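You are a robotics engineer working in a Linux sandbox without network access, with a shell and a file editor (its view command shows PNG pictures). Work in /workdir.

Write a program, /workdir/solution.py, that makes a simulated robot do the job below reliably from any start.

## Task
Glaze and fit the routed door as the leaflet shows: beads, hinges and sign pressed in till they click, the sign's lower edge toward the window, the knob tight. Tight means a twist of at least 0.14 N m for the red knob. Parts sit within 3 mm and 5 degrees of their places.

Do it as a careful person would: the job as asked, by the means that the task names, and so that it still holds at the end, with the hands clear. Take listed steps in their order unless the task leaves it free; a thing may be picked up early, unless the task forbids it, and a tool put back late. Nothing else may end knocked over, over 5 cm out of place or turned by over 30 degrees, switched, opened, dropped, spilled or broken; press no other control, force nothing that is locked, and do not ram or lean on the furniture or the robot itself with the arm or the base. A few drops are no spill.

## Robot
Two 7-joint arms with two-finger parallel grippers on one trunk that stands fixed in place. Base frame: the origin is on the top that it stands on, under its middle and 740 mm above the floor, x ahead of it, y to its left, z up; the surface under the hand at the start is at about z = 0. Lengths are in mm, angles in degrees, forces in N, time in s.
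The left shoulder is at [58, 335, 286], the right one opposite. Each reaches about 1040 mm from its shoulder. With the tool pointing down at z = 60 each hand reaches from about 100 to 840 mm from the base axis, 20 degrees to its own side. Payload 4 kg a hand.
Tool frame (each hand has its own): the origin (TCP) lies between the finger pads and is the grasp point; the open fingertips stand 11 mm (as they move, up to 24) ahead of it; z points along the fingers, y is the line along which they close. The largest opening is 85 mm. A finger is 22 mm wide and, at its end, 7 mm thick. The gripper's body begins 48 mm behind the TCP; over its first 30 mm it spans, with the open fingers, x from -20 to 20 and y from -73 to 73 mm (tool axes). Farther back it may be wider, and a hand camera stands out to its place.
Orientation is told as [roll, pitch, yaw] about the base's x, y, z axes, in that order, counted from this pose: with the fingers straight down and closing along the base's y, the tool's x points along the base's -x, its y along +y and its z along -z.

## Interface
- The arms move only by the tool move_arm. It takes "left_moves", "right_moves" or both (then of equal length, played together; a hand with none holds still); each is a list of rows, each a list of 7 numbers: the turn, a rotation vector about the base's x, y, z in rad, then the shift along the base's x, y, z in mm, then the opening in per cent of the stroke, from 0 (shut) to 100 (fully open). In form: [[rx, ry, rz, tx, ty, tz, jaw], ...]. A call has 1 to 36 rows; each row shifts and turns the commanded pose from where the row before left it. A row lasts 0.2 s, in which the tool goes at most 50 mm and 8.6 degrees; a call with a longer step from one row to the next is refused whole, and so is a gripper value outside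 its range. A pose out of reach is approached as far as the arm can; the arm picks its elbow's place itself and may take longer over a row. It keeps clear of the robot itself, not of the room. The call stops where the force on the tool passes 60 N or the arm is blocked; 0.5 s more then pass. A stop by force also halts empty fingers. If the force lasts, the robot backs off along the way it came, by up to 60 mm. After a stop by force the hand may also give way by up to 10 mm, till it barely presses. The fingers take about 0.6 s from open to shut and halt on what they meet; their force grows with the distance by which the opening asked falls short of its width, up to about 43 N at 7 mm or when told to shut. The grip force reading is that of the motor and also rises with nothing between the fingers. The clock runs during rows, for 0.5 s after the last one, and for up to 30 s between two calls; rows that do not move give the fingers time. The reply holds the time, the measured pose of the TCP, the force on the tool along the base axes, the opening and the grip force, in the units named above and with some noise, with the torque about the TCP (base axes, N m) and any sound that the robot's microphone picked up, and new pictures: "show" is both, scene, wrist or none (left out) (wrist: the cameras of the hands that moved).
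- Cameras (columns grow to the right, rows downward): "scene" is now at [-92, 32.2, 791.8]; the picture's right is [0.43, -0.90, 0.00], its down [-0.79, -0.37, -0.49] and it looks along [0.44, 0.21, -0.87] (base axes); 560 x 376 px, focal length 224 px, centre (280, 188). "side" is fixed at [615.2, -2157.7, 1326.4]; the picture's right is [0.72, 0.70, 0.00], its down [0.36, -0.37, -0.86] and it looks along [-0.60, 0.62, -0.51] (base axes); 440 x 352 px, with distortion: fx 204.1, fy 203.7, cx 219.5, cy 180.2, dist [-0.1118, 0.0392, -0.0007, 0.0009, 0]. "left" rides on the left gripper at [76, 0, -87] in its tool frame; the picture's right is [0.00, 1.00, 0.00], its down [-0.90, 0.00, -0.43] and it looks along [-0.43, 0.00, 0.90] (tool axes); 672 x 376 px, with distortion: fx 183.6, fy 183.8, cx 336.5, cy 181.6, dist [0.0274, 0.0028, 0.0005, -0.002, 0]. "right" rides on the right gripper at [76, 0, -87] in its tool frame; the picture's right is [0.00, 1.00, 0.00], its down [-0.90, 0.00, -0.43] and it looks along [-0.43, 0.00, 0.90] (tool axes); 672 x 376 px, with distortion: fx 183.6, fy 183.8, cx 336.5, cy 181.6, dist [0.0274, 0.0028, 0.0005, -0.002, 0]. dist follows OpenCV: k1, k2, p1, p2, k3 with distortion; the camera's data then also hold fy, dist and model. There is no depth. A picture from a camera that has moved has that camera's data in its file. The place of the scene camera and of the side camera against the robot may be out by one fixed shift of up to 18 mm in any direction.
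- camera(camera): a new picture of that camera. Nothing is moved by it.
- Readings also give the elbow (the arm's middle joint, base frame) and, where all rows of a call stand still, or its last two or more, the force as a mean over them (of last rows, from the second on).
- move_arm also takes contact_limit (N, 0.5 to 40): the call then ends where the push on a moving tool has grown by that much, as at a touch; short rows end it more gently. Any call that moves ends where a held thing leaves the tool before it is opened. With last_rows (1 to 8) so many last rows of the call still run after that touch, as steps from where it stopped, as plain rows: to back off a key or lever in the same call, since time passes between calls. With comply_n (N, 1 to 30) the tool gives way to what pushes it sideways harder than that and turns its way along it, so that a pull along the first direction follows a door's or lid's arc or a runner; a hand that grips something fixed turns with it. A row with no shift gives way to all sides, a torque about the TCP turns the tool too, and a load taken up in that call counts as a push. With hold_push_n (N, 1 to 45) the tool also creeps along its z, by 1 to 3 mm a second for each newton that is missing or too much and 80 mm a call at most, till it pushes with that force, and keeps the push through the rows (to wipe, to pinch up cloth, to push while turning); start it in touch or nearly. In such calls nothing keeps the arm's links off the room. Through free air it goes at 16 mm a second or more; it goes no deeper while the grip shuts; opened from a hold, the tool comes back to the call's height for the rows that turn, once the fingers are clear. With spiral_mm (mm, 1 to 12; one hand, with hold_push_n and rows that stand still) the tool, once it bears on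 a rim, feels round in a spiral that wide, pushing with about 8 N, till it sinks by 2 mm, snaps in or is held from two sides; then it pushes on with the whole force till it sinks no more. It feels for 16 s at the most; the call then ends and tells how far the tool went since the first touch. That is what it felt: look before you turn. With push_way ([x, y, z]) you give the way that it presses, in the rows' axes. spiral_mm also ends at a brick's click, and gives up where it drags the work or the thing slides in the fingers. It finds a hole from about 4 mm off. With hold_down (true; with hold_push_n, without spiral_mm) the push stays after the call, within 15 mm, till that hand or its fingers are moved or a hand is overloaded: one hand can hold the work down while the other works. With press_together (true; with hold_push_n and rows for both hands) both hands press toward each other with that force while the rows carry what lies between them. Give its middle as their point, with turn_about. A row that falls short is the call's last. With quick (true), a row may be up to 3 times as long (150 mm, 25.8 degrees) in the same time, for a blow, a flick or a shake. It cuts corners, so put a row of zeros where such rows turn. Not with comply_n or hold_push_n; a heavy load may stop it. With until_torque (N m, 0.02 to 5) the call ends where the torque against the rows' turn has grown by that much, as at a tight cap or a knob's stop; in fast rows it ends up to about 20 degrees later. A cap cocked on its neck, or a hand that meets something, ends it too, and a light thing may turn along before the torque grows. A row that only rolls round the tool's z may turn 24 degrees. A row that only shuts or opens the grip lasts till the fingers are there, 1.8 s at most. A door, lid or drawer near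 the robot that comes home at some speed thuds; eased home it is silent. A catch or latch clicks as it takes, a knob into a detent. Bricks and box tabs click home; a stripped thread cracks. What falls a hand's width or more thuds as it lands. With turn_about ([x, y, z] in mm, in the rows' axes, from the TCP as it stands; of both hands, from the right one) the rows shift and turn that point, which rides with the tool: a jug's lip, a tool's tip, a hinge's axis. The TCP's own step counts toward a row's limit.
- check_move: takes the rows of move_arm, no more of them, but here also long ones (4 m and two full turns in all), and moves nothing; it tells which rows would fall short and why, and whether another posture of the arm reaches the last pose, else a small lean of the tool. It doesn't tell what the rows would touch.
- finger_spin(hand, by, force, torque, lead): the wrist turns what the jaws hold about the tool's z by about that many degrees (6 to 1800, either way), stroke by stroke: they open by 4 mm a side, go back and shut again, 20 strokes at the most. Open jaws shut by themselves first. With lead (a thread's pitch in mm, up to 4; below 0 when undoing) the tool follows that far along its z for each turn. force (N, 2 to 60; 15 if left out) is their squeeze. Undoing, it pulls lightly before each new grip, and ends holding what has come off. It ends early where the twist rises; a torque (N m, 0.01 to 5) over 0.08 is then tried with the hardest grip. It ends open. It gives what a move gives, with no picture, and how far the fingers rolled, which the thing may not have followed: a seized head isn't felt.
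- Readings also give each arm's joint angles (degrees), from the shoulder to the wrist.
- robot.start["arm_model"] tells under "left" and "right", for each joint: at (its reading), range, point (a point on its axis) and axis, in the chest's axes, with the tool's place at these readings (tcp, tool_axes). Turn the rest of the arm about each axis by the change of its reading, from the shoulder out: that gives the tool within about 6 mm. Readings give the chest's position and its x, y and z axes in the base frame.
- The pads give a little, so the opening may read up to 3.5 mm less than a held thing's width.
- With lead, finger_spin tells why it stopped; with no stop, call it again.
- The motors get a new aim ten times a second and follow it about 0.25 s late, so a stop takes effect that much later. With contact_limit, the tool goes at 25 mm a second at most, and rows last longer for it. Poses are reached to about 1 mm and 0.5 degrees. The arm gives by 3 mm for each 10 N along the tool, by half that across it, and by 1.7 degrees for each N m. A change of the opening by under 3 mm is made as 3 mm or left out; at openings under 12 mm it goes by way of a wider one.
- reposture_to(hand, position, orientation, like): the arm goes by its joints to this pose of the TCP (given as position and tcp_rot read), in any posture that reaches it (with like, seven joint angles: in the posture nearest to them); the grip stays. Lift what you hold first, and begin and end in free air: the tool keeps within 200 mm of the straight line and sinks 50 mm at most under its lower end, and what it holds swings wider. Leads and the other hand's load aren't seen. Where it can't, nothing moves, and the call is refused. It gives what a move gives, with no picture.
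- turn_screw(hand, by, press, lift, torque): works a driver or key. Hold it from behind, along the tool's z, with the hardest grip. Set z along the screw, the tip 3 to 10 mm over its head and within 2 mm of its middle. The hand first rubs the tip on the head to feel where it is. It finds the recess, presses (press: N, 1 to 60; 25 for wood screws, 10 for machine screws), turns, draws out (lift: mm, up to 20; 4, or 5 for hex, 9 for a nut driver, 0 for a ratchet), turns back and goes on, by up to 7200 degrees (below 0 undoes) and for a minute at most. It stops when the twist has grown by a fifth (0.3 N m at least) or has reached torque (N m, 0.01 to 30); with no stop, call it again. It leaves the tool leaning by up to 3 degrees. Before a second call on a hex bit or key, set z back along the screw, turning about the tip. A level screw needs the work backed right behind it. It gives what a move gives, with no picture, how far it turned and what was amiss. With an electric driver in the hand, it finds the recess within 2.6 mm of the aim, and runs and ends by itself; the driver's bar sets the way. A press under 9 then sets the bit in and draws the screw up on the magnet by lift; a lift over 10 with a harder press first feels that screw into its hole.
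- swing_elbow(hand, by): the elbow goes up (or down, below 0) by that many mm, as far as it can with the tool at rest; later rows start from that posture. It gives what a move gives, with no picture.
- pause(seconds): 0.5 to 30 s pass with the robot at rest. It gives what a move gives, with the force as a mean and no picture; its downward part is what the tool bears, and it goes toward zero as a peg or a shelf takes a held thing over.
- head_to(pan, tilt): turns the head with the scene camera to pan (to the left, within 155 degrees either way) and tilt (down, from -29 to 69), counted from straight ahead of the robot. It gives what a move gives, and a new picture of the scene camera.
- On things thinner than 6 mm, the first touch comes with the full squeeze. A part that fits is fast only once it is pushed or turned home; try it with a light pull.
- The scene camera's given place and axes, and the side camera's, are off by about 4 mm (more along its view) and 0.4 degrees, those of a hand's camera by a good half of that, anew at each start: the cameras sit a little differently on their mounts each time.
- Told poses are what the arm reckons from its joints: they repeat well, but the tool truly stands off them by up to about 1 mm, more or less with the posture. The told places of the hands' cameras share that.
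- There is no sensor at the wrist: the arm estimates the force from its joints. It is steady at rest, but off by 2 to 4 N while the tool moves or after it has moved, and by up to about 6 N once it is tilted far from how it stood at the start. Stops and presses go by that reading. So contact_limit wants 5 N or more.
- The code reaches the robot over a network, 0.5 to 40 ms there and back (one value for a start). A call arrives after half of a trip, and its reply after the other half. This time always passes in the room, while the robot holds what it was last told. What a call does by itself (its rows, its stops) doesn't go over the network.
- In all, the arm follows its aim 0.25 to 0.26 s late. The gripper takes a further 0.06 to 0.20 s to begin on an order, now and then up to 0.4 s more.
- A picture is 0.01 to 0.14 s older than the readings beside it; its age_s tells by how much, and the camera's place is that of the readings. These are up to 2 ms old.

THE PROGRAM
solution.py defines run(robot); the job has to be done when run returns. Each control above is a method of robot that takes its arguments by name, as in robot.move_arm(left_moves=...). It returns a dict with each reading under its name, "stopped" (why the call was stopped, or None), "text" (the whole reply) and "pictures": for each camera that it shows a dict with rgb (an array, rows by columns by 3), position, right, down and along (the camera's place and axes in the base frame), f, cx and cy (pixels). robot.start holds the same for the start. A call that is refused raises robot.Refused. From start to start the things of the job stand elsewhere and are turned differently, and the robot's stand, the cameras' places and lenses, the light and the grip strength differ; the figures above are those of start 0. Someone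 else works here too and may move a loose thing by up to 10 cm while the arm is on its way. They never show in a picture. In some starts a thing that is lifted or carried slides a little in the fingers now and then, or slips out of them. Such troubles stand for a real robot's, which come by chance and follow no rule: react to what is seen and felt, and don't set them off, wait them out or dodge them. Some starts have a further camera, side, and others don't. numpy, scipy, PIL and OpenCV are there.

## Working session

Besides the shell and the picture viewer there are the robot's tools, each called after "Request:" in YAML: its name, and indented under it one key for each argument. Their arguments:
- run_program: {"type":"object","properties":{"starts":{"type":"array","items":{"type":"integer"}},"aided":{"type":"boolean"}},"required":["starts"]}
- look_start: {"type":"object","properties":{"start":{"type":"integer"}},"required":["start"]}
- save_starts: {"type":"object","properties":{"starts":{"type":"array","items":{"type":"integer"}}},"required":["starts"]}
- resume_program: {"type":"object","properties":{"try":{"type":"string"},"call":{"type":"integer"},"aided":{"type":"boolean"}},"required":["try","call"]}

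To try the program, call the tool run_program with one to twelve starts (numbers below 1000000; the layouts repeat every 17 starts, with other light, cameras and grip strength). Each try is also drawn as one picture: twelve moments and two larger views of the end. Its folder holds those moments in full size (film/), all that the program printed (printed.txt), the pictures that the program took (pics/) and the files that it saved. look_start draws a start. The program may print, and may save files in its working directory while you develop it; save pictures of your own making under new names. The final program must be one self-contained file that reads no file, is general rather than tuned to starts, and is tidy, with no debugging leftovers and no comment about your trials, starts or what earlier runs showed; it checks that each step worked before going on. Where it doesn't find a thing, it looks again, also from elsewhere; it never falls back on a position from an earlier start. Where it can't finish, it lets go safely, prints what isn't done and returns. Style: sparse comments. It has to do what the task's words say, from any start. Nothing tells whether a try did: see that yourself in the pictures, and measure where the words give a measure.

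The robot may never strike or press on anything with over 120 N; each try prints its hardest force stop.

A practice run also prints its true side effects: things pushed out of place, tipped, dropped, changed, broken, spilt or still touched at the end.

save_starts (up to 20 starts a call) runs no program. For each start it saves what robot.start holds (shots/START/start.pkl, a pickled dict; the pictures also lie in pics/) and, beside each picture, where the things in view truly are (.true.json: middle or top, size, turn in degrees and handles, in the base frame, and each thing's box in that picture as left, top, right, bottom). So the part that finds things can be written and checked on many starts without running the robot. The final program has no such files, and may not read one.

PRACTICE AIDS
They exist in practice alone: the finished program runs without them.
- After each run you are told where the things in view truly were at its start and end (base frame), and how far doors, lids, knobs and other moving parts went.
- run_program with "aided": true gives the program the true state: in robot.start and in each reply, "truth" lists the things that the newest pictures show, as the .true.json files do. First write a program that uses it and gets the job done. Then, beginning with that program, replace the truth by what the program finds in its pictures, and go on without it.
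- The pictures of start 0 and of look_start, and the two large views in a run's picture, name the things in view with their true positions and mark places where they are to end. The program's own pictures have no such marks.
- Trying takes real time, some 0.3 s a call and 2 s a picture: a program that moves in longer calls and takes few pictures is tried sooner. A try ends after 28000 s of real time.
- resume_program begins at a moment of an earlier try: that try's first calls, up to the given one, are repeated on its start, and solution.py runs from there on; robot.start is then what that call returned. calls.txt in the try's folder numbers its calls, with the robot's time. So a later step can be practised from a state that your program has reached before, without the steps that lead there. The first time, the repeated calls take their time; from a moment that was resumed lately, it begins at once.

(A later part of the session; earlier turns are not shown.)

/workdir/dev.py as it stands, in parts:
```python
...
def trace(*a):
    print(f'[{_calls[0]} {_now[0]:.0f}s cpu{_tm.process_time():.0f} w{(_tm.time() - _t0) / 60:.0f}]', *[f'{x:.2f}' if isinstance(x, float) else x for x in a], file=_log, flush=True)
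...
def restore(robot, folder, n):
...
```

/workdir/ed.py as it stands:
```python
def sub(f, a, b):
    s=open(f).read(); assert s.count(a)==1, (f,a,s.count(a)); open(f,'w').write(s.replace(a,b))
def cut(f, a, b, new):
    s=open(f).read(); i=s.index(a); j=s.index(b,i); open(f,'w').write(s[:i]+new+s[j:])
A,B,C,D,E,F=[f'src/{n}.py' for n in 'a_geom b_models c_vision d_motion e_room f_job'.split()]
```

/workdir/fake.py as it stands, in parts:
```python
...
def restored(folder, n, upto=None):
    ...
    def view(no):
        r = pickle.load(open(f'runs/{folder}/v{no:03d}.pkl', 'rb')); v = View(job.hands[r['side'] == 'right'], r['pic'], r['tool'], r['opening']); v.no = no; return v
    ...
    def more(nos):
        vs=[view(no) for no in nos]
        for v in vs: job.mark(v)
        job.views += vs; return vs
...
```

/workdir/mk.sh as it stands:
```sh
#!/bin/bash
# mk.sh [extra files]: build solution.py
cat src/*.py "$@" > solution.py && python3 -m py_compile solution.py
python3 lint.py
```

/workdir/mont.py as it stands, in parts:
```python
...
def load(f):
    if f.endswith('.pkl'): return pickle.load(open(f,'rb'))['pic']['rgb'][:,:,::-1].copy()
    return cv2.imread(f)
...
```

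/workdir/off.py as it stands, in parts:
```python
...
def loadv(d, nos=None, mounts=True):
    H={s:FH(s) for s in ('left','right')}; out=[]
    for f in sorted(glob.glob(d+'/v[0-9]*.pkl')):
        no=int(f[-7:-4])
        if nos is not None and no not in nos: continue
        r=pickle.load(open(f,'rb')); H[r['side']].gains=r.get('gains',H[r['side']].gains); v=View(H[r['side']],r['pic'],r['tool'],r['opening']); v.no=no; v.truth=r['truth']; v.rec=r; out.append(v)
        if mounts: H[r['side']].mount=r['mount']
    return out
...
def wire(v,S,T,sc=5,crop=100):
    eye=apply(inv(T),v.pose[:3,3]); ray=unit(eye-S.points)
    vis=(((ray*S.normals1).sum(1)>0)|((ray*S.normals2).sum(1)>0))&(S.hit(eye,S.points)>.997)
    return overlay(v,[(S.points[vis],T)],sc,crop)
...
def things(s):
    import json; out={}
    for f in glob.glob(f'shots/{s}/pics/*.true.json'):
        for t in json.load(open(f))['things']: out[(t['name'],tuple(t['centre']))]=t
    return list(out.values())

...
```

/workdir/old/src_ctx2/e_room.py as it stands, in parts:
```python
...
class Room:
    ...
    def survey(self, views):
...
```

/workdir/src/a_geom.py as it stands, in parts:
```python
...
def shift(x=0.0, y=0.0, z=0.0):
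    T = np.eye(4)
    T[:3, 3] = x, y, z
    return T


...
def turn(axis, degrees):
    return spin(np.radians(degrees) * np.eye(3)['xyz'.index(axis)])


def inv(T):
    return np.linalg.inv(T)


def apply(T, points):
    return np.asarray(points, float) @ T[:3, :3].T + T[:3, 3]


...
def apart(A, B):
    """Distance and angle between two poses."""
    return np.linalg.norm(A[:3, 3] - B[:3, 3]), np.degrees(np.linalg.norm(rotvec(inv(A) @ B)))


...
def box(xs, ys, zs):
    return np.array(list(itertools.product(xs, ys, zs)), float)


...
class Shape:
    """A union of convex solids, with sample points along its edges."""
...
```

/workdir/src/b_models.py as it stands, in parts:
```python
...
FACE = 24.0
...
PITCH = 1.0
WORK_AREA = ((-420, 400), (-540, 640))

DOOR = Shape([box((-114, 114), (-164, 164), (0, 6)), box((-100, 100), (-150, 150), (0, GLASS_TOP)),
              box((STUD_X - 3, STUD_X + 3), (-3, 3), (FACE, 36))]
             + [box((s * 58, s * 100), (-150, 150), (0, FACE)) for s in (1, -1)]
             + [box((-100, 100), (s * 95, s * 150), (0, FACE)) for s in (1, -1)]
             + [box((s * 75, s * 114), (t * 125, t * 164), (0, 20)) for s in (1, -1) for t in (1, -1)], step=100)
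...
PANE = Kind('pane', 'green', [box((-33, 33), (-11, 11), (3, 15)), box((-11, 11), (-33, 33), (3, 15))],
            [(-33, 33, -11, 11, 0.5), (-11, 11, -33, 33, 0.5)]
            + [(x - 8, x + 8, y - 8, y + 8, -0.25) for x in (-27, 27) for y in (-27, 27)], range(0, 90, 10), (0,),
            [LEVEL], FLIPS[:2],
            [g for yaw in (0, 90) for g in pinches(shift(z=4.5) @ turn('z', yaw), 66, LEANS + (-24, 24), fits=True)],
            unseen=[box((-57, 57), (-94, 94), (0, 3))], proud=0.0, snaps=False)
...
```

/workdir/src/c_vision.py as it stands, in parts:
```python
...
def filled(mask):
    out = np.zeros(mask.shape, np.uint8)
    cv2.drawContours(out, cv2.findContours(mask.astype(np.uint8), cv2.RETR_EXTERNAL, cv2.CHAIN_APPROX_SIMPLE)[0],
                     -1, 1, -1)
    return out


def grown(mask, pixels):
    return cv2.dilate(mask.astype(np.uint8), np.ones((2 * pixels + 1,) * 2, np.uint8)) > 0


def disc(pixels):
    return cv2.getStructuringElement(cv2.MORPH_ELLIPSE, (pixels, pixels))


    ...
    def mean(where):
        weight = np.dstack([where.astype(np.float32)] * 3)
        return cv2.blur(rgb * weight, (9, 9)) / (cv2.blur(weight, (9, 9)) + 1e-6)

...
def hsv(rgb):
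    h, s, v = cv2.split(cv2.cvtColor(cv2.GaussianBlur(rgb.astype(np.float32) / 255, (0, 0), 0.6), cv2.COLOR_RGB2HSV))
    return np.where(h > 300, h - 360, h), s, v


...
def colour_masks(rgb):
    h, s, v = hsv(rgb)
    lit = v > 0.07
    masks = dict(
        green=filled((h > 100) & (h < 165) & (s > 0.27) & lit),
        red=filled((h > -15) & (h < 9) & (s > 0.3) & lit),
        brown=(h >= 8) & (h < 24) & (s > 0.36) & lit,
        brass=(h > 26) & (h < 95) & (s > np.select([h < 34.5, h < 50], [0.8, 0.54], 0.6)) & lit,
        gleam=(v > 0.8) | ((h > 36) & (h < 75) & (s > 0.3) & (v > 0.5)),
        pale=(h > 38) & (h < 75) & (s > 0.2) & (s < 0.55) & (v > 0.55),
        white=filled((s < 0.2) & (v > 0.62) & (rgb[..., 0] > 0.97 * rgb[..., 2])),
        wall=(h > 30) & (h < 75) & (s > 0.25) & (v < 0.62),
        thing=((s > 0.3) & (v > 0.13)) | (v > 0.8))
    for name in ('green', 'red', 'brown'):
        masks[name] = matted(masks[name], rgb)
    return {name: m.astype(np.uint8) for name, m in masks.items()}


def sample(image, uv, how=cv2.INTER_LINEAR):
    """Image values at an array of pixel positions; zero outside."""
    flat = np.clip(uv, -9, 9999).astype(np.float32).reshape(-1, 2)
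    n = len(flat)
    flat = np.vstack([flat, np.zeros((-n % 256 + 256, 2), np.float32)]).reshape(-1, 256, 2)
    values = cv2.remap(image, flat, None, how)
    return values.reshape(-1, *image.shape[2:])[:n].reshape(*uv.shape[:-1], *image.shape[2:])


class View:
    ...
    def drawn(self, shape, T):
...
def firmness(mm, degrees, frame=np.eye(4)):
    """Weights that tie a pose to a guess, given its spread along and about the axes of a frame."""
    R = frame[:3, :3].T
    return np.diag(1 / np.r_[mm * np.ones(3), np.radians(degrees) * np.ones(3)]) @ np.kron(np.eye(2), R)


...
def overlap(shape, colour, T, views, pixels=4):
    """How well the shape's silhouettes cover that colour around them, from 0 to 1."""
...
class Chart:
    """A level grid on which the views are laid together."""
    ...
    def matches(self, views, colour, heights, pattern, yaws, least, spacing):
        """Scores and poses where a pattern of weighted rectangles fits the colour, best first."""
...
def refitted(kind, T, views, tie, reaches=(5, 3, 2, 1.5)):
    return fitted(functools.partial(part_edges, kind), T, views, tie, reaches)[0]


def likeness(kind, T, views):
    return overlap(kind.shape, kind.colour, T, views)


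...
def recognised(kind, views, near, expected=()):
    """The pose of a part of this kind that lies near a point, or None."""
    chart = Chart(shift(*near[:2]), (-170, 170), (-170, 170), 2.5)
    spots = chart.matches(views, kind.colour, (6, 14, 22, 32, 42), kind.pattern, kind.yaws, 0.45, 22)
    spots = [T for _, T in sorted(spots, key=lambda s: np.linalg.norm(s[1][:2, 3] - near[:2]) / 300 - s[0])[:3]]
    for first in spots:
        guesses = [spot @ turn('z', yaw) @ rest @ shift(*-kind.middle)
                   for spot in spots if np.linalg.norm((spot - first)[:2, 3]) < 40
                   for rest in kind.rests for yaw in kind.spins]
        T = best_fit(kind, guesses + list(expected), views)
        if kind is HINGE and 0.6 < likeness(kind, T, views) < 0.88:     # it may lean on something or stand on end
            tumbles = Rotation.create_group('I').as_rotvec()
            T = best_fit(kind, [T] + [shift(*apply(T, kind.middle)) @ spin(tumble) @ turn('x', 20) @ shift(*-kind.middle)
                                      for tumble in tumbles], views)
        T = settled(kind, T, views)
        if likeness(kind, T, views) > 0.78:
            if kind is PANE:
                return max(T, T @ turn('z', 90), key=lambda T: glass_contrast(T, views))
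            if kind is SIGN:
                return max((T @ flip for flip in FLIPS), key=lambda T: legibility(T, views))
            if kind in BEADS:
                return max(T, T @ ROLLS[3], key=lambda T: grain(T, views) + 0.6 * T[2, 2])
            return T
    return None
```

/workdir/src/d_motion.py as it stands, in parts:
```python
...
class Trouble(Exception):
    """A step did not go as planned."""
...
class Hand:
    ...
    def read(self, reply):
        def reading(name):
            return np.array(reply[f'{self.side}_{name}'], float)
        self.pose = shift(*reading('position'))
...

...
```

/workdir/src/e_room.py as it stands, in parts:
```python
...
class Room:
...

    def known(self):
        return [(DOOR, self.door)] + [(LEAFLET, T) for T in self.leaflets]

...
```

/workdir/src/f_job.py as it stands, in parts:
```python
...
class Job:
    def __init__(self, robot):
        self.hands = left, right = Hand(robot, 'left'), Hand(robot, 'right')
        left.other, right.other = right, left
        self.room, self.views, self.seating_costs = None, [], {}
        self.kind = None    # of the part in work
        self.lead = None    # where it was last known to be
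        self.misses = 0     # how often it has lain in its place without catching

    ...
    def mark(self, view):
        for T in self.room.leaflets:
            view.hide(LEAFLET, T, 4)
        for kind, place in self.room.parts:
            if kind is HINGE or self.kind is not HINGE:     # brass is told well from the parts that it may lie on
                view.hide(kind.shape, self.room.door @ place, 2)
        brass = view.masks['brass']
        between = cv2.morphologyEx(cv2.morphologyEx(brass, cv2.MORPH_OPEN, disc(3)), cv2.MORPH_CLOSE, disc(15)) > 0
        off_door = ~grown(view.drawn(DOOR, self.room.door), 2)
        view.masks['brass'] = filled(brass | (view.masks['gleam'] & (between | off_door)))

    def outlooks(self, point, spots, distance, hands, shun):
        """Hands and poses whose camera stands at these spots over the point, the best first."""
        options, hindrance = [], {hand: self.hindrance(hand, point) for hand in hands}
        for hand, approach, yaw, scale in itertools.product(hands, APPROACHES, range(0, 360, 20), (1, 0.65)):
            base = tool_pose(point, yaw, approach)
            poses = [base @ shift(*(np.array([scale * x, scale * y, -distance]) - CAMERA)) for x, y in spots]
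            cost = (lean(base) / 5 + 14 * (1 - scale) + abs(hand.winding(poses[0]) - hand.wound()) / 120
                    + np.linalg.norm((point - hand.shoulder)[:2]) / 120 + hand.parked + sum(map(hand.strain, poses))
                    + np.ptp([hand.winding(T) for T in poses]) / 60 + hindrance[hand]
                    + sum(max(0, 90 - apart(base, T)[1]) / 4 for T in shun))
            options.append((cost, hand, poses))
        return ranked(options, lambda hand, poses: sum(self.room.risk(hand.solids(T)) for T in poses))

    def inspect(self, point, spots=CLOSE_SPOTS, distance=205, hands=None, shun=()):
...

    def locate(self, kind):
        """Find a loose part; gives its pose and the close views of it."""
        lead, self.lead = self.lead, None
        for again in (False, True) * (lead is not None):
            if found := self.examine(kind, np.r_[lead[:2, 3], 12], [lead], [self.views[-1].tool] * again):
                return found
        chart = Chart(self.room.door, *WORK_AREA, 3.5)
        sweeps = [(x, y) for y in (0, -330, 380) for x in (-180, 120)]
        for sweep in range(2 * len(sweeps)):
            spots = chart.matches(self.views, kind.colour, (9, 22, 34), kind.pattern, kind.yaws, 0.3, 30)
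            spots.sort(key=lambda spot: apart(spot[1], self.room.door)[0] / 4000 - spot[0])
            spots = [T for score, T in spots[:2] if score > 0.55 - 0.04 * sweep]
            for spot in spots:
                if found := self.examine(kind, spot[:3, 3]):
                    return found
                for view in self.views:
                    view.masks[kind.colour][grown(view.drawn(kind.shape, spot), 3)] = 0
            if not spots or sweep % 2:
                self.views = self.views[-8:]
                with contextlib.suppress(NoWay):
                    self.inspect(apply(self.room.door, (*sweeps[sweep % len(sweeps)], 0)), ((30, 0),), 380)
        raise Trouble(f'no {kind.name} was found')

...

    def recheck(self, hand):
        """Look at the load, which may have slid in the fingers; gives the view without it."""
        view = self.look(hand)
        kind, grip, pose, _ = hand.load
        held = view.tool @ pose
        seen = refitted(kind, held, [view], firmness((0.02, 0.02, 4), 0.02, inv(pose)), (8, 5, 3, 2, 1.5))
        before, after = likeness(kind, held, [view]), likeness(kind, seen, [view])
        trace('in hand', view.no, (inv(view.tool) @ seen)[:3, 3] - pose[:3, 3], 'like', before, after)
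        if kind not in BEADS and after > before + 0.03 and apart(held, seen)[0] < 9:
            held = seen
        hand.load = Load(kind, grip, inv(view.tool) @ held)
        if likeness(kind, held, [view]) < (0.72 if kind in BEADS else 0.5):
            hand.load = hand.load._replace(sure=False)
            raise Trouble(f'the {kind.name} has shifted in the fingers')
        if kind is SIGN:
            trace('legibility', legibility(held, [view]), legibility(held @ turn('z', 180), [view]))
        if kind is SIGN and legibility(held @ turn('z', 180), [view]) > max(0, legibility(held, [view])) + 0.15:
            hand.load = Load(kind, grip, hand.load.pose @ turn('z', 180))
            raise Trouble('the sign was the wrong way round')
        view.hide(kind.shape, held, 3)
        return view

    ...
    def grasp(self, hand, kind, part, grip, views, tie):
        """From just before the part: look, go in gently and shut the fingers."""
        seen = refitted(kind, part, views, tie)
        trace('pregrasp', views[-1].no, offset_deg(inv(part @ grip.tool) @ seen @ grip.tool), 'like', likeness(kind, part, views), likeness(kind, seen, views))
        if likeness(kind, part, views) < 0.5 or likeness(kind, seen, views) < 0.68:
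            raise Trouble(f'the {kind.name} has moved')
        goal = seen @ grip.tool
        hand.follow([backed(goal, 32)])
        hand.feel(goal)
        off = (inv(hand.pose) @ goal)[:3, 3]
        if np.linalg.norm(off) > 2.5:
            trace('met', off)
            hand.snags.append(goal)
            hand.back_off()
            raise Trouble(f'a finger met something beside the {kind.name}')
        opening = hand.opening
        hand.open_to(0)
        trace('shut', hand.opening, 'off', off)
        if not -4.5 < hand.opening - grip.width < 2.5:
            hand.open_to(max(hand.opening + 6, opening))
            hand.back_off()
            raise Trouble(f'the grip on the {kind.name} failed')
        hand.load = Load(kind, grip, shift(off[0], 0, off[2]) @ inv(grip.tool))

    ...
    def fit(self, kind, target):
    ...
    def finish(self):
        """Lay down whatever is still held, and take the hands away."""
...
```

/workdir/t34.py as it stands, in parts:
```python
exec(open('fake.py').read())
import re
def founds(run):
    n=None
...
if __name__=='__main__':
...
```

View /workdir/v/a.png

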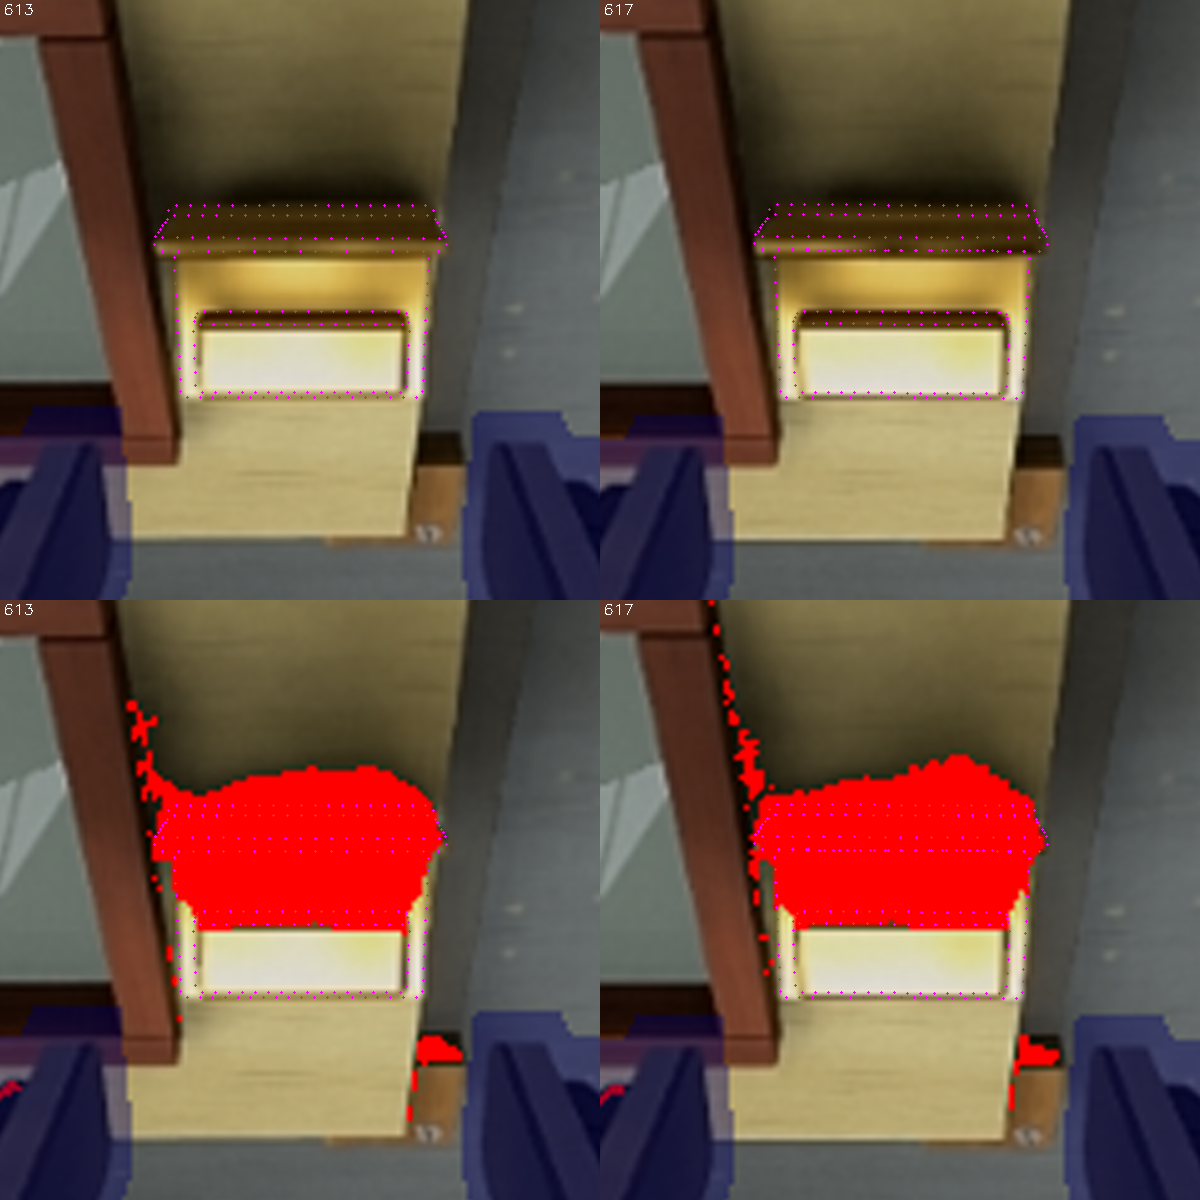

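```bash
cd /workdir && grep -ah "in hand" runs/031_*/trace.txt runs/028_*/trace.txt | awk '{print $NF}' | sort -n | head -12 | tr '\n' ' '; grep -ah "pregrasp" runs/031_*/trace.txt runs/028_*/trace.txt | awk '{print $NF}' | sort -n | head -12 | tr '\n' ' '; cat > t36.py <<'E'
__name__='x'; exec(open('t34.py').read())
FACEP=Shape([box((s*62,s*96),(-145,145),(FACE-.1,FACE)) for s in (1,-1)])
for run in sorted(glob.glob('runs/031_*')+glob.glob('runs/028_*')):
    out=[]
    for v in loadv(run, range(3,30)):
        if v.rec['door'] is None: continue
        m=v.drawn(FACEP,v.rec['door'])&v.seen&(v.masks['pale']>0)|v.drawn(FACEP,v.rec['door'])&v.seen&(v.masks['gleam']>0)
        if m.sum()<3000: continue
        h,s,val=hsv(v.rgb*v.hand.gains); out.append((np.percentile(val[m],95),np.percentile(s[m],3),((val>.95)&(s<.22))[m].mean()))
    if out: out=np.array(out); print(run[5:],out[:,0].max().round(2),out[:,1].min().round(2),out[:,2].max().round(3))
rows=[]
for run in ('031_start28','031_start40'):
    n,kind,T,like,nos=next(founds(run)); job,_,more=restored(run,0); vs=more(nos)
    for v in vs: v.rgb=v.rgb.copy(); e=(v.masks['green']>0)&grown(v.masks['green']==0,1); v.rgb[e]=(255,0,0)
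    rows.append(np.hstack([wire(v,kind.shape,T,3,130) for v in vs]))
cv2.imwrite('v/a.png',np.vstack(rows))
E
python3 t36.py
```

```text
hand hand hand hand hand hand hand hand hand hand hand hand 0.00 0.45 0.77 0.81 0.83 0.84 0.84 0.85 0.85 0.85 0.85 0.85 028_start13 0.94 0.26 0.0
028_start14 0.94 0.27 0.0
028_start16 1.03 0.28 0.001
028_start18 1.09 0.27 0.002
028_start19 0.91 0.18 0.0
028_start21 0.96 0.21 0.028
028_start22 0.9 0.27 0.001
028_start23 0.92 0.29 0.001
028_start24 1.0 0.24 0.0
028_start26 0.99 0.26 0.0
028_start27 0.88 0.19 0.0
028_start32 0.95 0.21 0.032
031_start17 1.01 0.19 0.107
031_start20 0.88 0.3 0.0
031_start25 1.08 0.29 0.001
031_start28 0.88 0.26 0.0
031_start29 1.2 0.18 0.002
031_start35 1.02 0.29 0.002
031_start36 0.93 0.27 0.0
031_start39 0.96 0.29 0.001
031_start40 0.93 0.27 0.001
031_start44 0.99 0.27 0.0
031_start49 0.98 0.23 0.001
```

View /workdir/v/a.png

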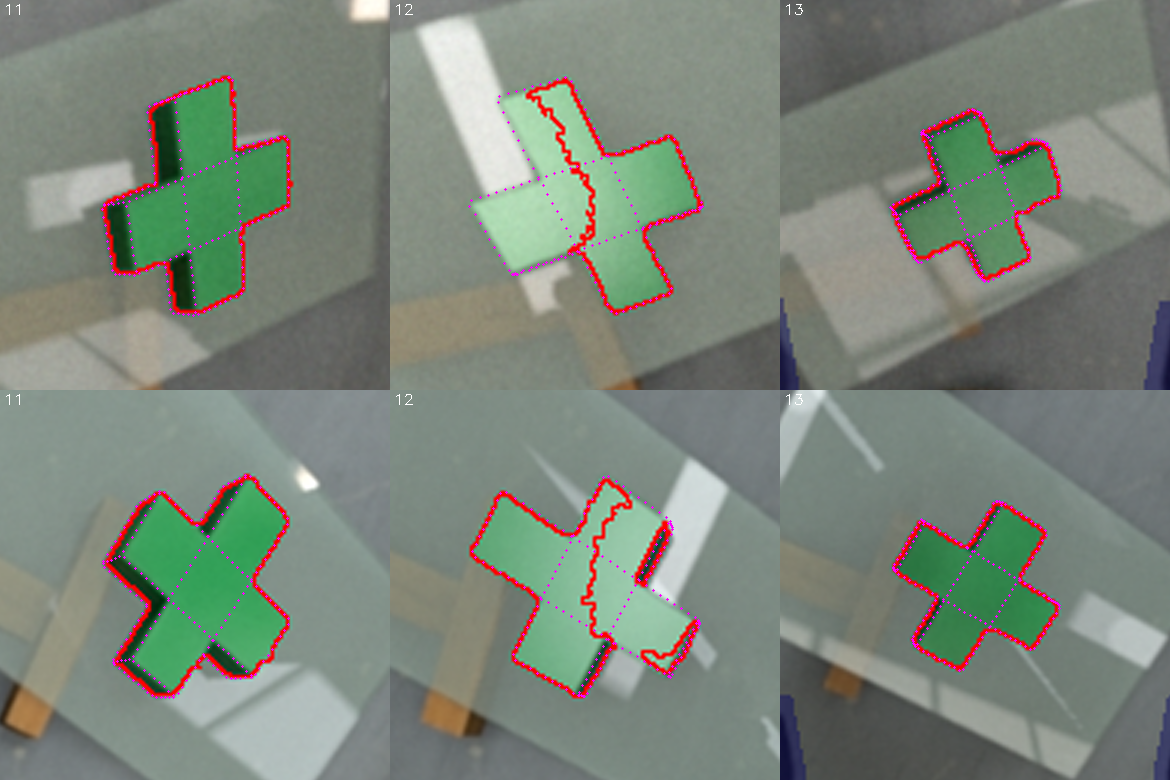

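```bash
cd /workdir && cat > t37.py <<'E'
__name__='x'; exec(open('t34.py').read())
res=collections.defaultdict(list)
for run in sorted(glob.glob('runs/028_*')+glob.glob('runs/031_*')+glob.glob('runs/032_*')):
    run=run[5:]; last=None; F=list(founds(run)); 
    text=open(f'runs/{run}/trace.txt').read().splitlines(); n=None; cur=None; k=0
    for l in text:
        if m:=re.search(r'STEP (\d)',l):
            n=int(m[1]); job,(kind,_),more=restored(run,n) if n in (0,5,6,7) else (None,(None,0),0)
        if ' found ' in l and ' like ' in l: cur=F[k]; k+=1
        if n is None or job is None: continue
        if ' found ' in l and ' like ' in l and cur[3]>.86-.1*(kind is PANE):
            vs=more(cur[4]); T=refitted(kind,cur[2],vs,firmness(8,10),(3,2,1.5)); cur=(*cur[:2],T,*cur[3:])
            res[kind.name+' found'].append((round(likeness(kind,T,vs),2),run[1:3]+run[-2:],cur[4][0]))
        if (m:=re.search(r'pregrasp (\d+)',l)) and cur[3]>.86-.1*(kind is PANE):
            res[kind.name+' pre'].append((round(likeness(kind,cur[2],more([int(m[1])])),2),run[1:3]+run[-2:],int(m[1])))
        if m:=re.search(r'in hand (\d+)',l):
            r=pickle.load(open(f'runs/{run}/v{int(m[1]):03d}.pkl','rb')); vs=more([int(m[1])]); T=r['tool']@r['load'][1]
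            T=max(T,refitted(kind,T,vs,firmness((0.02, 0.02, 4), 0.02, inv(r['load'][1])), (8, 5, 3, 2, 1.5)),key=lambda T: likeness(kind,T,vs))
            res[kind.name+' hand'].append((round(likeness(kind,T,vs),2),run[1:3]+run[-2:],int(m[1])))
for k,v in sorted(res.items()): print(k,len(v),round(np.mean([r[0] for r in v]),3),' '.join(f'{a}:{b}/{c}' for a,b,c in sorted(v)[:9]))
E
python3 t37.py; cat > e.py <<'E'
from ed import *
sub(C,"""(h < 165) & (s > 0.27) & lit),""","""(h < 165) & (s > np.interp(v, (0.62, 0.8), (0.27, 0.17))) & lit),""")
sub(C,"""        pale=""","""        glare=(v > 0.93) & (s < 0.2),
        shade=(v < 0.35) & (s < 0.66),
        pale=""")
cut(F,"""        brass = view.masks['brass']
""","""    def outlooks""","""        view.masks['brass'] = brass_mask(view.masks, grown(view.drawn(DOOR, self.room.door), 2))

""")
sub(C,"""def sample(""","""def brass_mask(masks, on_door):
    \"\"\"Brass with its highlights; on the door only those that are not like its wood.\"\"\"
    brass = masks['brass'] & ~(masks['shade'] & on_door)
    core = cv2.morphologyEx(brass, cv2.MORPH_OPEN, disc(3))
    core |= masks['glare'] & grown(core, 20)
    return filled(brass | masks['gleam'] & (cv2.morphologyEx(core, cv2.MORPH_CLOSE, disc(15)) | ~on_door))


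def sample(""")
E
python3 e.py; python3 t37.py
```

```text
hinge found 61 0.912 0.87:2814/86 0.87:2814/101 0.87:2814/115 0.88:2814/94 0.88:2814/122 0.88:2814/129 0.88:2814/136 0.88:2814/171 0.88:2814/178
hinge hand 38 0.929 0.82:2823/57 0.83:2819/68 0.83:2826/51 0.83:3140/62 0.84:2818/72 0.84:3129/73 0.87:2814/78 0.88:3136/51 0.9:2824/75
hinge pre 61 0.879 0.58:3244/617 0.58:3244/621 0.59:3244/613 0.59:3244/625 0.62:2821/54 0.75:3140/57 0.85:3128/57 0.86:3244/609 0.87:2814/89
pane found 23 0.931 0.8:2824/24 0.8:3128/11 0.84:2823/11 0.84:3140/11 0.85:3117/23 0.93:2826/11 0.95:2832/11 0.95:3149/11 0.96:2814/11
pane hand 24 0.891 0.69:3129/15 0.7:2822/15 0.75:3117/27 0.76:2824/28 0.8:2826/15 0.81:2821/15 0.82:3128/15 0.85:3125/15 0.86:2814/15
pane pre 23 0.941 0.92:3135/14 0.93:2819/14 0.93:3120/14 0.93:3128/14 0.93:3129/14 0.94:2814/14 0.94:2818/14 0.94:2822/14 0.94:2823/14
sign found 22 0.965 0.89:2818/63 0.95:2814/63 0.96:2814/71 0.96:2826/42 0.96:3120/42 0.97:2813/52 0.97:2819/54 0.97:2821/42 0.97:2823/48
sign hand 21 0.96 0.92:2814/70 0.94:2818/67 0.94:2822/52 0.95:2819/58 0.95:2823/52 0.95:2824/65 0.95:3144/52 0.96:2816/52 0.96:2821/46
sign pre 22 0.902 0.0:2814/69 0.9:2818/66 0.9:2821/45 0.92:3144/51 0.94:2814/66 0.94:2819/57 0.94:2826/45 0.94:3129/67 0.95:2813/55
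hinge found 61 0.911 0.86:2814/115 0.87:2814/86 0.87:2814/94 0.87:2814/171 0.87:2814/178 0.88:2814/101 0.88:2814/122 0.88:2814/129 0.88:2814/136
hinge hand 38 0.888 0.79:2819/68 0.81:3136/51 0.82:2823/57 0.82:3120/51 0.82:3149/59 0.83:2816/57 0.83:2818/72 0.84:2822/57 0.84:3125/56
hinge pre 61 0.892 0.59:2821/54 0.75:3140/57 0.82:2814/118 0.83:2814/97 0.84:2814/125 0.84:2814/132 0.84:2814/139 0.85:2814/104 0.85:2814/174
pane found 23 0.96 0.95:2832/11 0.95:3117/23 0.95:3128/11 0.95:3140/11 0.95:3149/11 0.96:2814/11 0.96:2816/11 0.96:2819/11 0.96:2821/11
pane hand 24 0.893 0.69:3129/15 0.7:2822/15 0.76:2824/28 0.77:3117/27 0.8:2826/15 0.81:2821/15 0.82:3128/15 0.85:3125/15 0.86:2814/15
pane pre 23 0.941 0.92:3135/14 0.93:2819/14 0.93:3120/14 0.93:3128/14 0.93:3129/14 0.94:2814/14 0.94:2818/14 0.94:2822/14 0.94:2823/14
sign found 22 0.966 0.9:2818/63 0.95:2814/63 0.96:2814/71 0.96:2826/42 0.96:3120/42 0.97:2813/52 0.97:2819/54 0.97:2821/42 0.97:2823/48
sign hand 21 0.96 0.92:2814/70 0.94:2818/67 0.94:2822/52 0.95:2819/58 0.95:2823/52 0.95:2824/65 0.95:3144/52 0.96:2816/52 0.96:2821/46
sign pre 22 0.902 0.0:2814/69 0.9:2818/66 0.9:2821/45 0.92:3144/51 0.94:2814/66 0.94:2819/57 0.94:2826/45 0.94:3129/67 0.95:2813/55
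```

```bash
cd /workdir && cat > t38.py <<'E'
__name__='x'; exec(open('t34.py').read())
rows=[]
for run,n,no in (('028_start19',7,68),('031_start36',6,51),('028_start21',7,54),('031_start40',6,57),('031_start29',0,15)):
    job,(kind,_),more=restored(run,n); v,=more([no]); r=pickle.load(open(f'runs/{run}/v{no:03d}.pkl','rb'))
    if r['load']: T=r['tool']@r['load'][1]
    else: T=[f for f in founds(run) if f[4][0]<no][-1][2]
    a=wire(v,kind.shape,T,2,150); v.rgb=v.rgb.copy(); v.rgb[v.masks[kind.colour]>0]=(255,0,0)
    rows.append(np.vstack([a,wire(v,kind.shape,T,2,150)]))
cv2.imwrite('v/a.png',np.hstack(rows))
E
python3 t38.py
```

```text
(no output)
```

View /workdir/v/a.png

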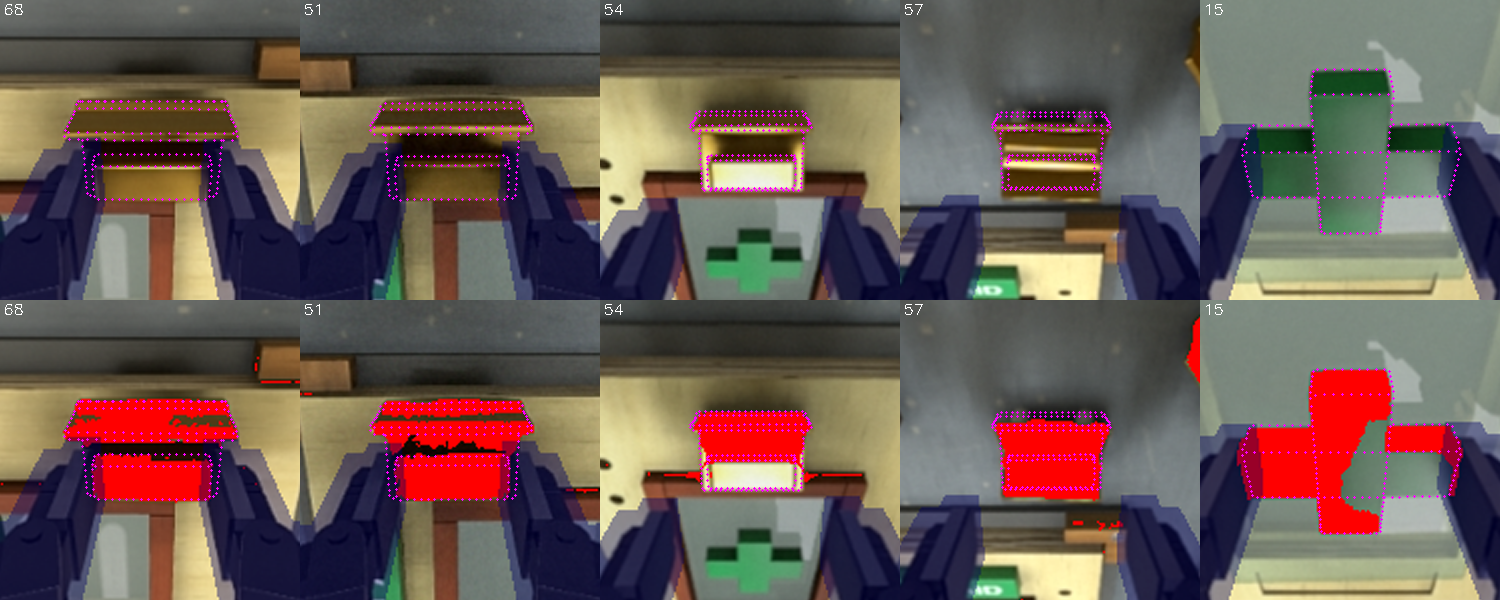

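```bash
cd /workdir && cat > e.py <<'E'
from ed import *
sub(C,"np.interp(v, (0.62, 0.8), (0.27, 0.17))","np.interp(v, (0.35, 0.55, 0.8), (0.27, 0.21, 0.17))")
sub(C,"glare=(v > 0.93) & (s < 0.2)","glare=(v > 0.85) & (s < 0.2)")
sub(C,"shade=(v < 0.35) & (s < 0.66)","shade=(v < 0.22) & (s < 0.66)")
E
python3 e.py; python3 t37.py; cat > t39.py <<'E'
exec(open('fake.py').read())
# saturation of the glass and bench in green hues: leak check
for run in sorted(glob.glob('runs/031_*')+glob.glob('runs/028_*')):
    out=[]
    for v in loadv(run, range(1,40,2)):
        h,s,val=hsv(v.rgb*v.hand.gains); g=(h>100)&(h<165)&v.seen&(val>.07)
        far=~grown(g&(s>.33),5)
        out.append((g&far&(s>np.interp(val,(0.35, 0.55, 0.8), (0.27, 0.21, 0.17)))).sum())
    print(run[5:],max(out,default=0),end='; ')
E
python3 t39.py
```

```text
hinge found 61 0.913 0.87:2814/86 0.88:2814/94 0.88:2814/101 0.88:2814/115 0.88:2814/122 0.88:2814/178 0.88:3244/606 0.89:2813/62 0.89:2814/129
hinge hand 38 0.929 0.82:2823/57 0.83:2819/68 0.83:2826/51 0.84:2818/72 0.84:3140/62 0.85:3129/73 0.87:2814/78 0.87:3120/51 0.88:3136/51
hinge pre 61 0.903 0.75:3140/57 0.85:3128/57 0.86:3244/609 0.87:2814/89 0.87:2819/62 0.87:2821/54 0.88:2814/118 0.88:2814/125 0.88:2814/132
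pane found 23 0.961 0.95:2832/11 0.95:3140/11 0.96:2813/11 0.96:2814/11 0.96:2819/11 0.96:2821/11 0.96:2823/11 0.96:2824/24 0.96:2826/11
pane hand 24 0.925 0.73:2822/15 0.74:3129/15 0.83:2821/15 0.87:2814/15 0.87:2826/15 0.9:3128/15 0.91:2824/28 0.94:2832/15 0.94:3117/27
pane pre 23 0.944 0.93:2822/14 0.93:3117/26 0.93:3129/14 0.93:3135/14 0.94:2814/14 0.94:2818/14 0.94:2823/14 0.94:2826/14 0.94:3120/14
sign found 22 0.963 0.89:2818/63 0.95:2814/63 0.95:2826/42 0.96:2814/71 0.96:2827/67 0.96:3120/42 0.97:2813/52 0.97:2816/48 0.97:2819/54
sign hand 21 0.96 0.92:2814/70 0.94:2818/67 0.94:2822/52 0.95:2819/58 0.95:2823/52 0.95:2824/65 0.95:3144/52 0.96:2816/52 0.96:2821/46
sign pre 22 0.9 0.0:2814/69 0.89:2818/66 0.9:2821/45 0.92:3144/51 0.93:3129/67 0.94:2814/66 0.94:2819/57 0.94:2826/45 0.94:3139/51
028_start13 553; 028_start14 218; 028_start16 148; 028_start18 828; 028_start19 911; 028_start21 865; 028_start22 142; 028_start23 102; 028_start24 2147; 028_start26 251; 028_start27 125; 028_start32 1775; 031_start17 830; 031_start20 68; 031_start25 608; 031_start28 384; 031_start29 316; 031_start31 96; 031_start35 963; 031_start36 583; 031_start39 27; 031_start40 256; 031_start44 99; 031_start49 2498; 
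```

```bash
cd /workdir && cat > t39.py <<'E'
exec(open('fake.py').read())
ims=[]
for run in ('runs/031_start49','runs/028_start24','runs/028_start32','runs/031_start35'):
    out=[]
    for v in loadv(run, range(1,40,2)):
        h,s,val=hsv(v.rgb*v.hand.gains); g=(h>100)&(h<165)&v.seen&(val>.07)
        far=~grown(g&(s>.33),5); m=g&far&(s>np.interp(val,(0.35, 0.55, 0.8), (0.27, 0.21, 0.17)))
        im=v.rgb[...,::-1].copy(); im[m]=(0,0,255); im[m&(s>.27)]=(255,0,0); out.append((m.sum(),v.no,im))
    ims.append(max(out,key=lambda o:o[0])[2])
cv2.imwrite('v/a.png',np.vstack([np.hstack(ims[:2]),np.hstack(ims[2:])]))
E
python3 t39.py
```

```text
(no output)
```

View /workdir/v/a.png

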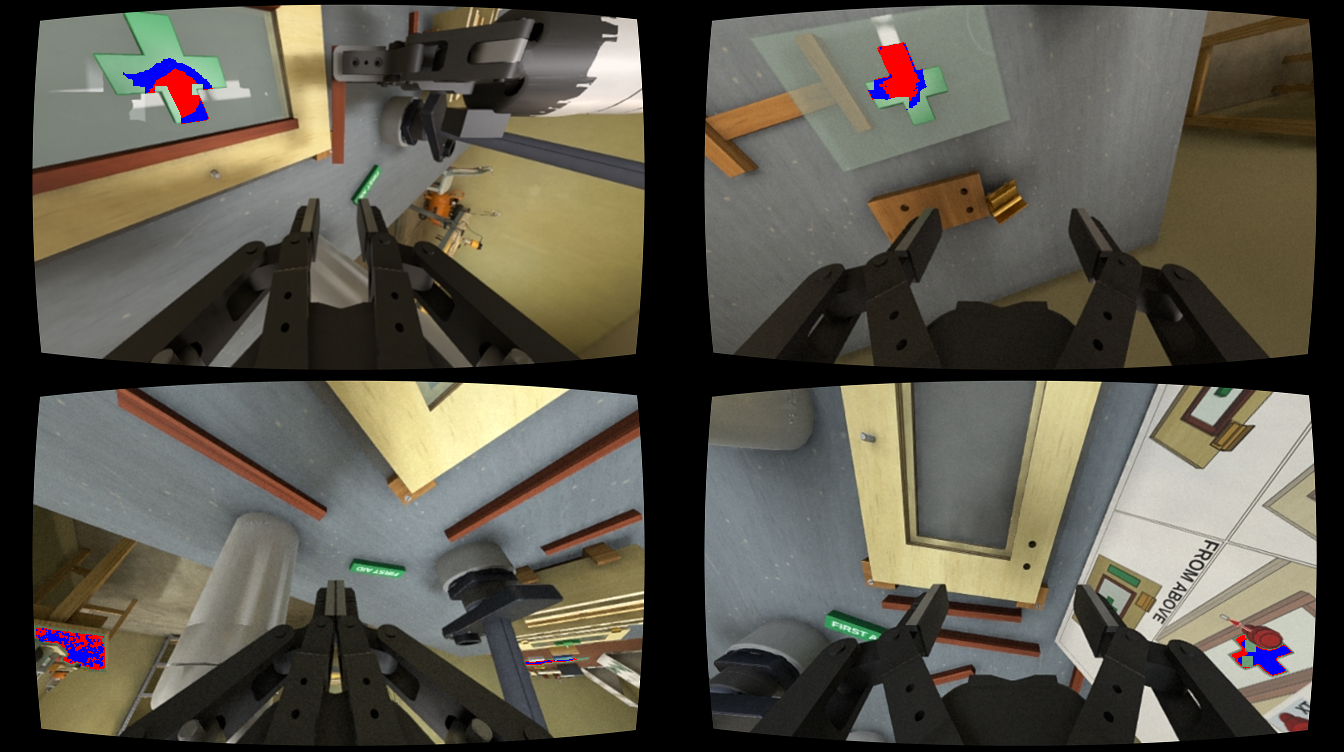

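```bash
cd /workdir && cat > t40.py <<'E'
__name__='x'; exec(open('t34.py').read())
res=collections.defaultdict(lambda:([],[]))
for run in sorted(glob.glob('runs/031_*')):
    run=run[5:]; F=list(founds(run))
    for n in sorted({f[0] for f in F}):
        job,(kind,_),more=restored(run,n); chart = Chart(job.room.door, *WORK_AREA, 3.5)
        truths=[f[2] for f in F if f[1] is kind and f[0]>=n]
        for score,T in chart.matches(job.views, kind.colour, (9, 22, 34), kind.pattern, kind.yaws, 0.3, 30):
            d=min(np.linalg.norm((S-T)[:2,3]) for S in truths); xy=apply(inv(job.room.door),T[:3,3])[:2].round().astype(int)
            if d<110: 
                if not any(r[1:3]==(run[-2:],n) for r in res[kind.name][0]): res[kind.name][0].append((round(float(score),2),run[-2:],n))
            else: res[kind.name][1].append((round(float(score),2),run[-2:],n,tuple(map(int,xy))))
for k,(t,f) in res.items(): print(k,'TRUE',sorted(t)[:4],'\n   FALSE',sorted(f)[::-1][:7])
E
python3 t40.py
```

```text
pane TRUE [(0.81, '49', 0), (0.87, '17', 0), (0.88, '28', 0), (0.88, '35', 0)] 
   FALSE [(0.75, '44', 0, (-67, -284)), (0.75, '36', 0, (7, -382)), (0.75, '36', 0, (0, -351)), (0.74, '44', 0, (-84, -256)), (0.74, '20', 0, (-137, -239)), (0.73, '49', 0, (-210, -288)), (0.73, '40', 0, (-158, -207))]
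long bead TRUE [(0.81, '28', 2), (0.81, '49', 2), (0.84, '36', 1), (0.86, '20', 2)] 
   FALSE [(0.61, '44', 2, (98, -362)), (0.61, '44', 1, (98, -362)), (0.56, '39', 1, (-39, -270)), (0.56, '39', 1, (-42, -306)), (0.55, '40', 2, (287, -316)), (0.55, '40', 2, (252, -309)), (0.55, '40', 2, (221, -302))]
short bead TRUE [(0.88, '36', 4), (0.88, '49', 4), (0.9, '44', 4), (0.92, '49', 3)] 
   FALSE [(0.92, '35', 3, (-4, -344)), (0.51, '35', 3, (21, -326)), (0.49, '35', 3, (-32, -358))]
sign TRUE [(0.69, '49', 5), (0.82, '25', 5), (0.88, '39', 5), (0.93, '20', 5)] 
   FALSE []
hinge TRUE [(1.06, '44', 7), (1.08, '17', 7), (1.09, '20', 7), (1.09, '29', 6)] 
   FALSE [(0.86, '29', 6, (-10, -526)), (0.85, '29', 7, (-4, -526)), (0.85, '29', 6, (21, -526)), (0.84, '29', 7, (28, -526)), (0.82, '29', 6, (52, -526)), (0.81, '29', 7, (59, -526)), (0.78, '29', 6, (-60, -487))]
knob TRUE [(1.02, '36', 8), (1.03, '28', 8), (1.04, '25', 8), (1.04, '29', 8)] 
   FALSE []
```

```bash
cd /workdir && cat > e.py <<'E'
from ed import *
cut(F,"""    def locate(self, kind):""","""    def recheck(self, hand):""",'''    def survey(self, point):
        self.views = self.views[-9:]
        with contextlib.suppress(NoWay):
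            self.inspect(point, ((30, 0),), 380)

    def locate(self, kind):
        """Find a loose part; gives its pose and the close views of it."""
        lead, self.lead, tried = self.lead, None, []
        if lead is not None:
            for _ in range(2):
                if found := self.examine(kind, np.r_[lead[:2, 3], 12], tried, [lead]):
                    return found
            self.survey(lead[:3, 3])
        chart = Chart(self.room.door, *WORK_AREA, 3.5)
        sweeps = [(x, y) for y in (0, -330, 380) for x in (-180, 120)]
        for sweep in range(2 * len(sweeps)):
            spots = chart.matches(self.views, kind.colour, (9, 22, 34), kind.pattern, kind.yaws, 0.3, 30)
            spots.sort(key=lambda spot: apart(spot[1], self.room.door)[0] / 4000 - spot[0])
            for spot in [T for score, T in spots[:2] if score > 0.6 - 0.03 * sweep]:
                if found := self.examine(kind, spot[:3, 3], tried):
                    return found
                for view in self.views:
                    view.masks[kind.colour][grown(view.drawn(kind.shape, spot), 3)] = 0
            self.survey(apply(self.room.door, (*sweeps[sweep % len(sweeps)], 0)))
        raise Trouble(f'no {kind.name} was found')

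    def examine(self, kind, point, tried, expected=()):
        """Look closely at a place, from a side not yet tried; gives the part there and the views of it, or None."""
        try:
            views = self.inspect(point, shun=[T for place, T in tried if np.linalg.norm(place - point) < 60])
            tried.append((point, views[-1].tool))
            part = recognised(kind, views, point, expected)
            if part is not None and np.linalg.norm((part[:3, 3] - point)[:2]) > 45 and self.room.holds(part):
                views = self.inspect(point := apply(part, kind.middle))
                part = recognised(kind, views, point, [part])
        except NoWay:
            return None
        return (part, views) if part is not None and self.room.holds(part) else None

''')
sub(E,"""    def known(self):""","""    def holds(self, T):
        \"\"\"Whether a thing lies on this job's stretch of the bench.\"\"\"
        return all(low < at < high for (low, high), at in zip(WORK_AREA, (inv(self.door) @ T)[:2, 3]))

    def known(self):""")
sub(C,"""        if likeness(kind, T, views) > 0.78:
""","""        if likeness(kind, T, views) > 0.78 and overlap(kind.shape, kind.colour, T, views, 12) > 0.65:
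""")
sub(F,"""        if likeness(kind, part, views) < 0.5 or likeness(kind, seen, views) < 0.68:
            raise Trouble(f'the {kind.name} has moved')
""","""        if likeness(kind, part, views) < 0.5 or likeness(kind, seen, views) < 0.68:
            seen, doubted, self.doubted = part, self.doubted, apply(part, kind.middle)
            if np.linalg.norm(doubted - self.doubted) > 3 or likeness(kind, part, views) < 0.35:
                raise Trouble(f'the {kind.name} has moved')
""")
sub(F,"""        self.misses = 0 ""","""        self.doubted = 0    # where it last seemed to have gone from; if it is found there again, the light deceived
        self.misses = 0 """)
E
python3 e.py && cat > b1.py <<'E'
def run(robot):
    job, todo = restore(robot, '031_start44', 7)
    for h in job.hands: h.aim = h.pose
    job.hands[0].jaw = 0.0; job.hands[0].parked = False
    job.fit(*todo[0])
    job.finish(); trace('END')
E
./mk.sh dev.py b1.py; python3 - <<'E'
import sys; sys.argv=['x']; __name__='x'
import os; os.chdir('/workdir'); exec(open('t34.py').read())
P=[]
for s in range(37):
    th=things(s); d=[t for t in th if t['name']=='routed door frame']
    if not d: continue
    d=d[0]; D=shift(*d['centre'][:2])@turn('z',d.get('turn',d.get('yaw',0))+90)
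    for t in th:
        if any(k in t['name'] for k in ('pane','bead','sign','knock','red knob')) and 'rest' not in t['name']: P.append(apply(inv(D),(*t['centre'][:2],0))[:2])
print(d); print(np.min(P,0),np.max(P,0))
E
```

```text
{'name': 'routed door frame', 'centre': [350.0, 210.0, 21.0], 'size': [300.0, 200.0, 30.0], 'yaw': -90.0, 'tilt': 0, 'foot_top_z': [6.0, 36.0], 'box': [-63, -42, 255, 125]}
[-272. -451.] [271. 517.]
```

Request:
resume_program:
  try: "031_start44"
  call: 480

```text
start 44: the program ran to its end; ended at 838 s after 99 calls; force stops 0; side effects: none; picture: runs/033_start44/film.png
truly, at the start (base frame, mm): window pane middle [343.0, 481.0, 22.0], turned -2.0 degrees; long glazing bead middle [286.0, 29.0, 6.0], turned -176.0 degrees; long glazing bead middle [177.0, 287.0, 6.0], turned 80.0 degrees; short glazing bead middle [475.0, -188.0, 6.0], turned 82.0 degrees; short glazing bead middle [421.0, -64.0, 6.0], turned -41.0 degrees; first aid sign middle [275.0, -65.0, 6.0], turned -150.0 degrees; knock-in hinge middle [339.0, 594.0, 13.0], turned 11.0 degrees; knock-in hinge middle [536.0, 638.0, 19.0], turned 94.0 degrees; red knob middle [168.0, -143.0, 16.0], turned 33.0 degrees; pane rest middle [343.0, 481.0, 7.0], turned -2.0 degrees; routed door frame middle [350.0, 210.0, 21.0], turned -90.0 degrees; hinge block middle [455.0, 635.0, 8.0], turned -79.0 degrees; leaflet middle [616.0, 256.0, 133.0], turned -86.0 degrees; end board middle [360.0, -266.0, 46.0], turned -90.0 degrees; end board middle [360.0, -310.0, 46.0], turned -90.0 degrees
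truly, at the end (base frame, mm): window pane middle [350.0, 211.0, 21.0], turned 90.0 degrees; long glazing bead middle [401.0, 211.0, 25.0], turned 90.0 degrees; long glazing bead middle [297.0, 211.0, 25.0], turned -90.0 degrees; short glazing bead middle [349.0, 300.0, 25.0], turned -90.0 degrees; short glazing bead middle [349.0, 122.0, 25.0], turned 90.0 degrees; first aid sign middle [349.0, 334.0, 27.0], turned -90.0 degrees; knock-in hinge middle [436.0, 296.0, 31.0], turned -91.0 degrees; knock-in hinge middle [436.0, 126.0, 31.0], turned -91.0 degrees; red knob middle [168.0, -143.0, 16.0], turned 33.0 degrees; guard rail middle [245.0, -680.0, 6.0], turned 0.0 degrees; guard rail middle [200.0, -585.0, 6.0], turned 0.0 degrees; plain side middle [360.0, -486.0, 41.0], turned 180.0 degrees; guard rail middle [200.0, -775.0, 6.0], turned 0.0 degrees; hinge side middle [360.0, -435.0, 47.0], turned 180.0 degrees; pane rest middle [343.0, 481.0, 7.0], turned -2.0 degrees; hinge block middle [455.0, 635.0, 8.0], turned -79.0 degrees
```

```bash
cd /workdir && sed -i 's/WORK_AREA = ((-420, 400), (-540, 640))/WORK_AREA = ((-420, 400), (-555, 640))/' src/b_models.py && ./mk.sh dev.py
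```

```text
(no output)
```

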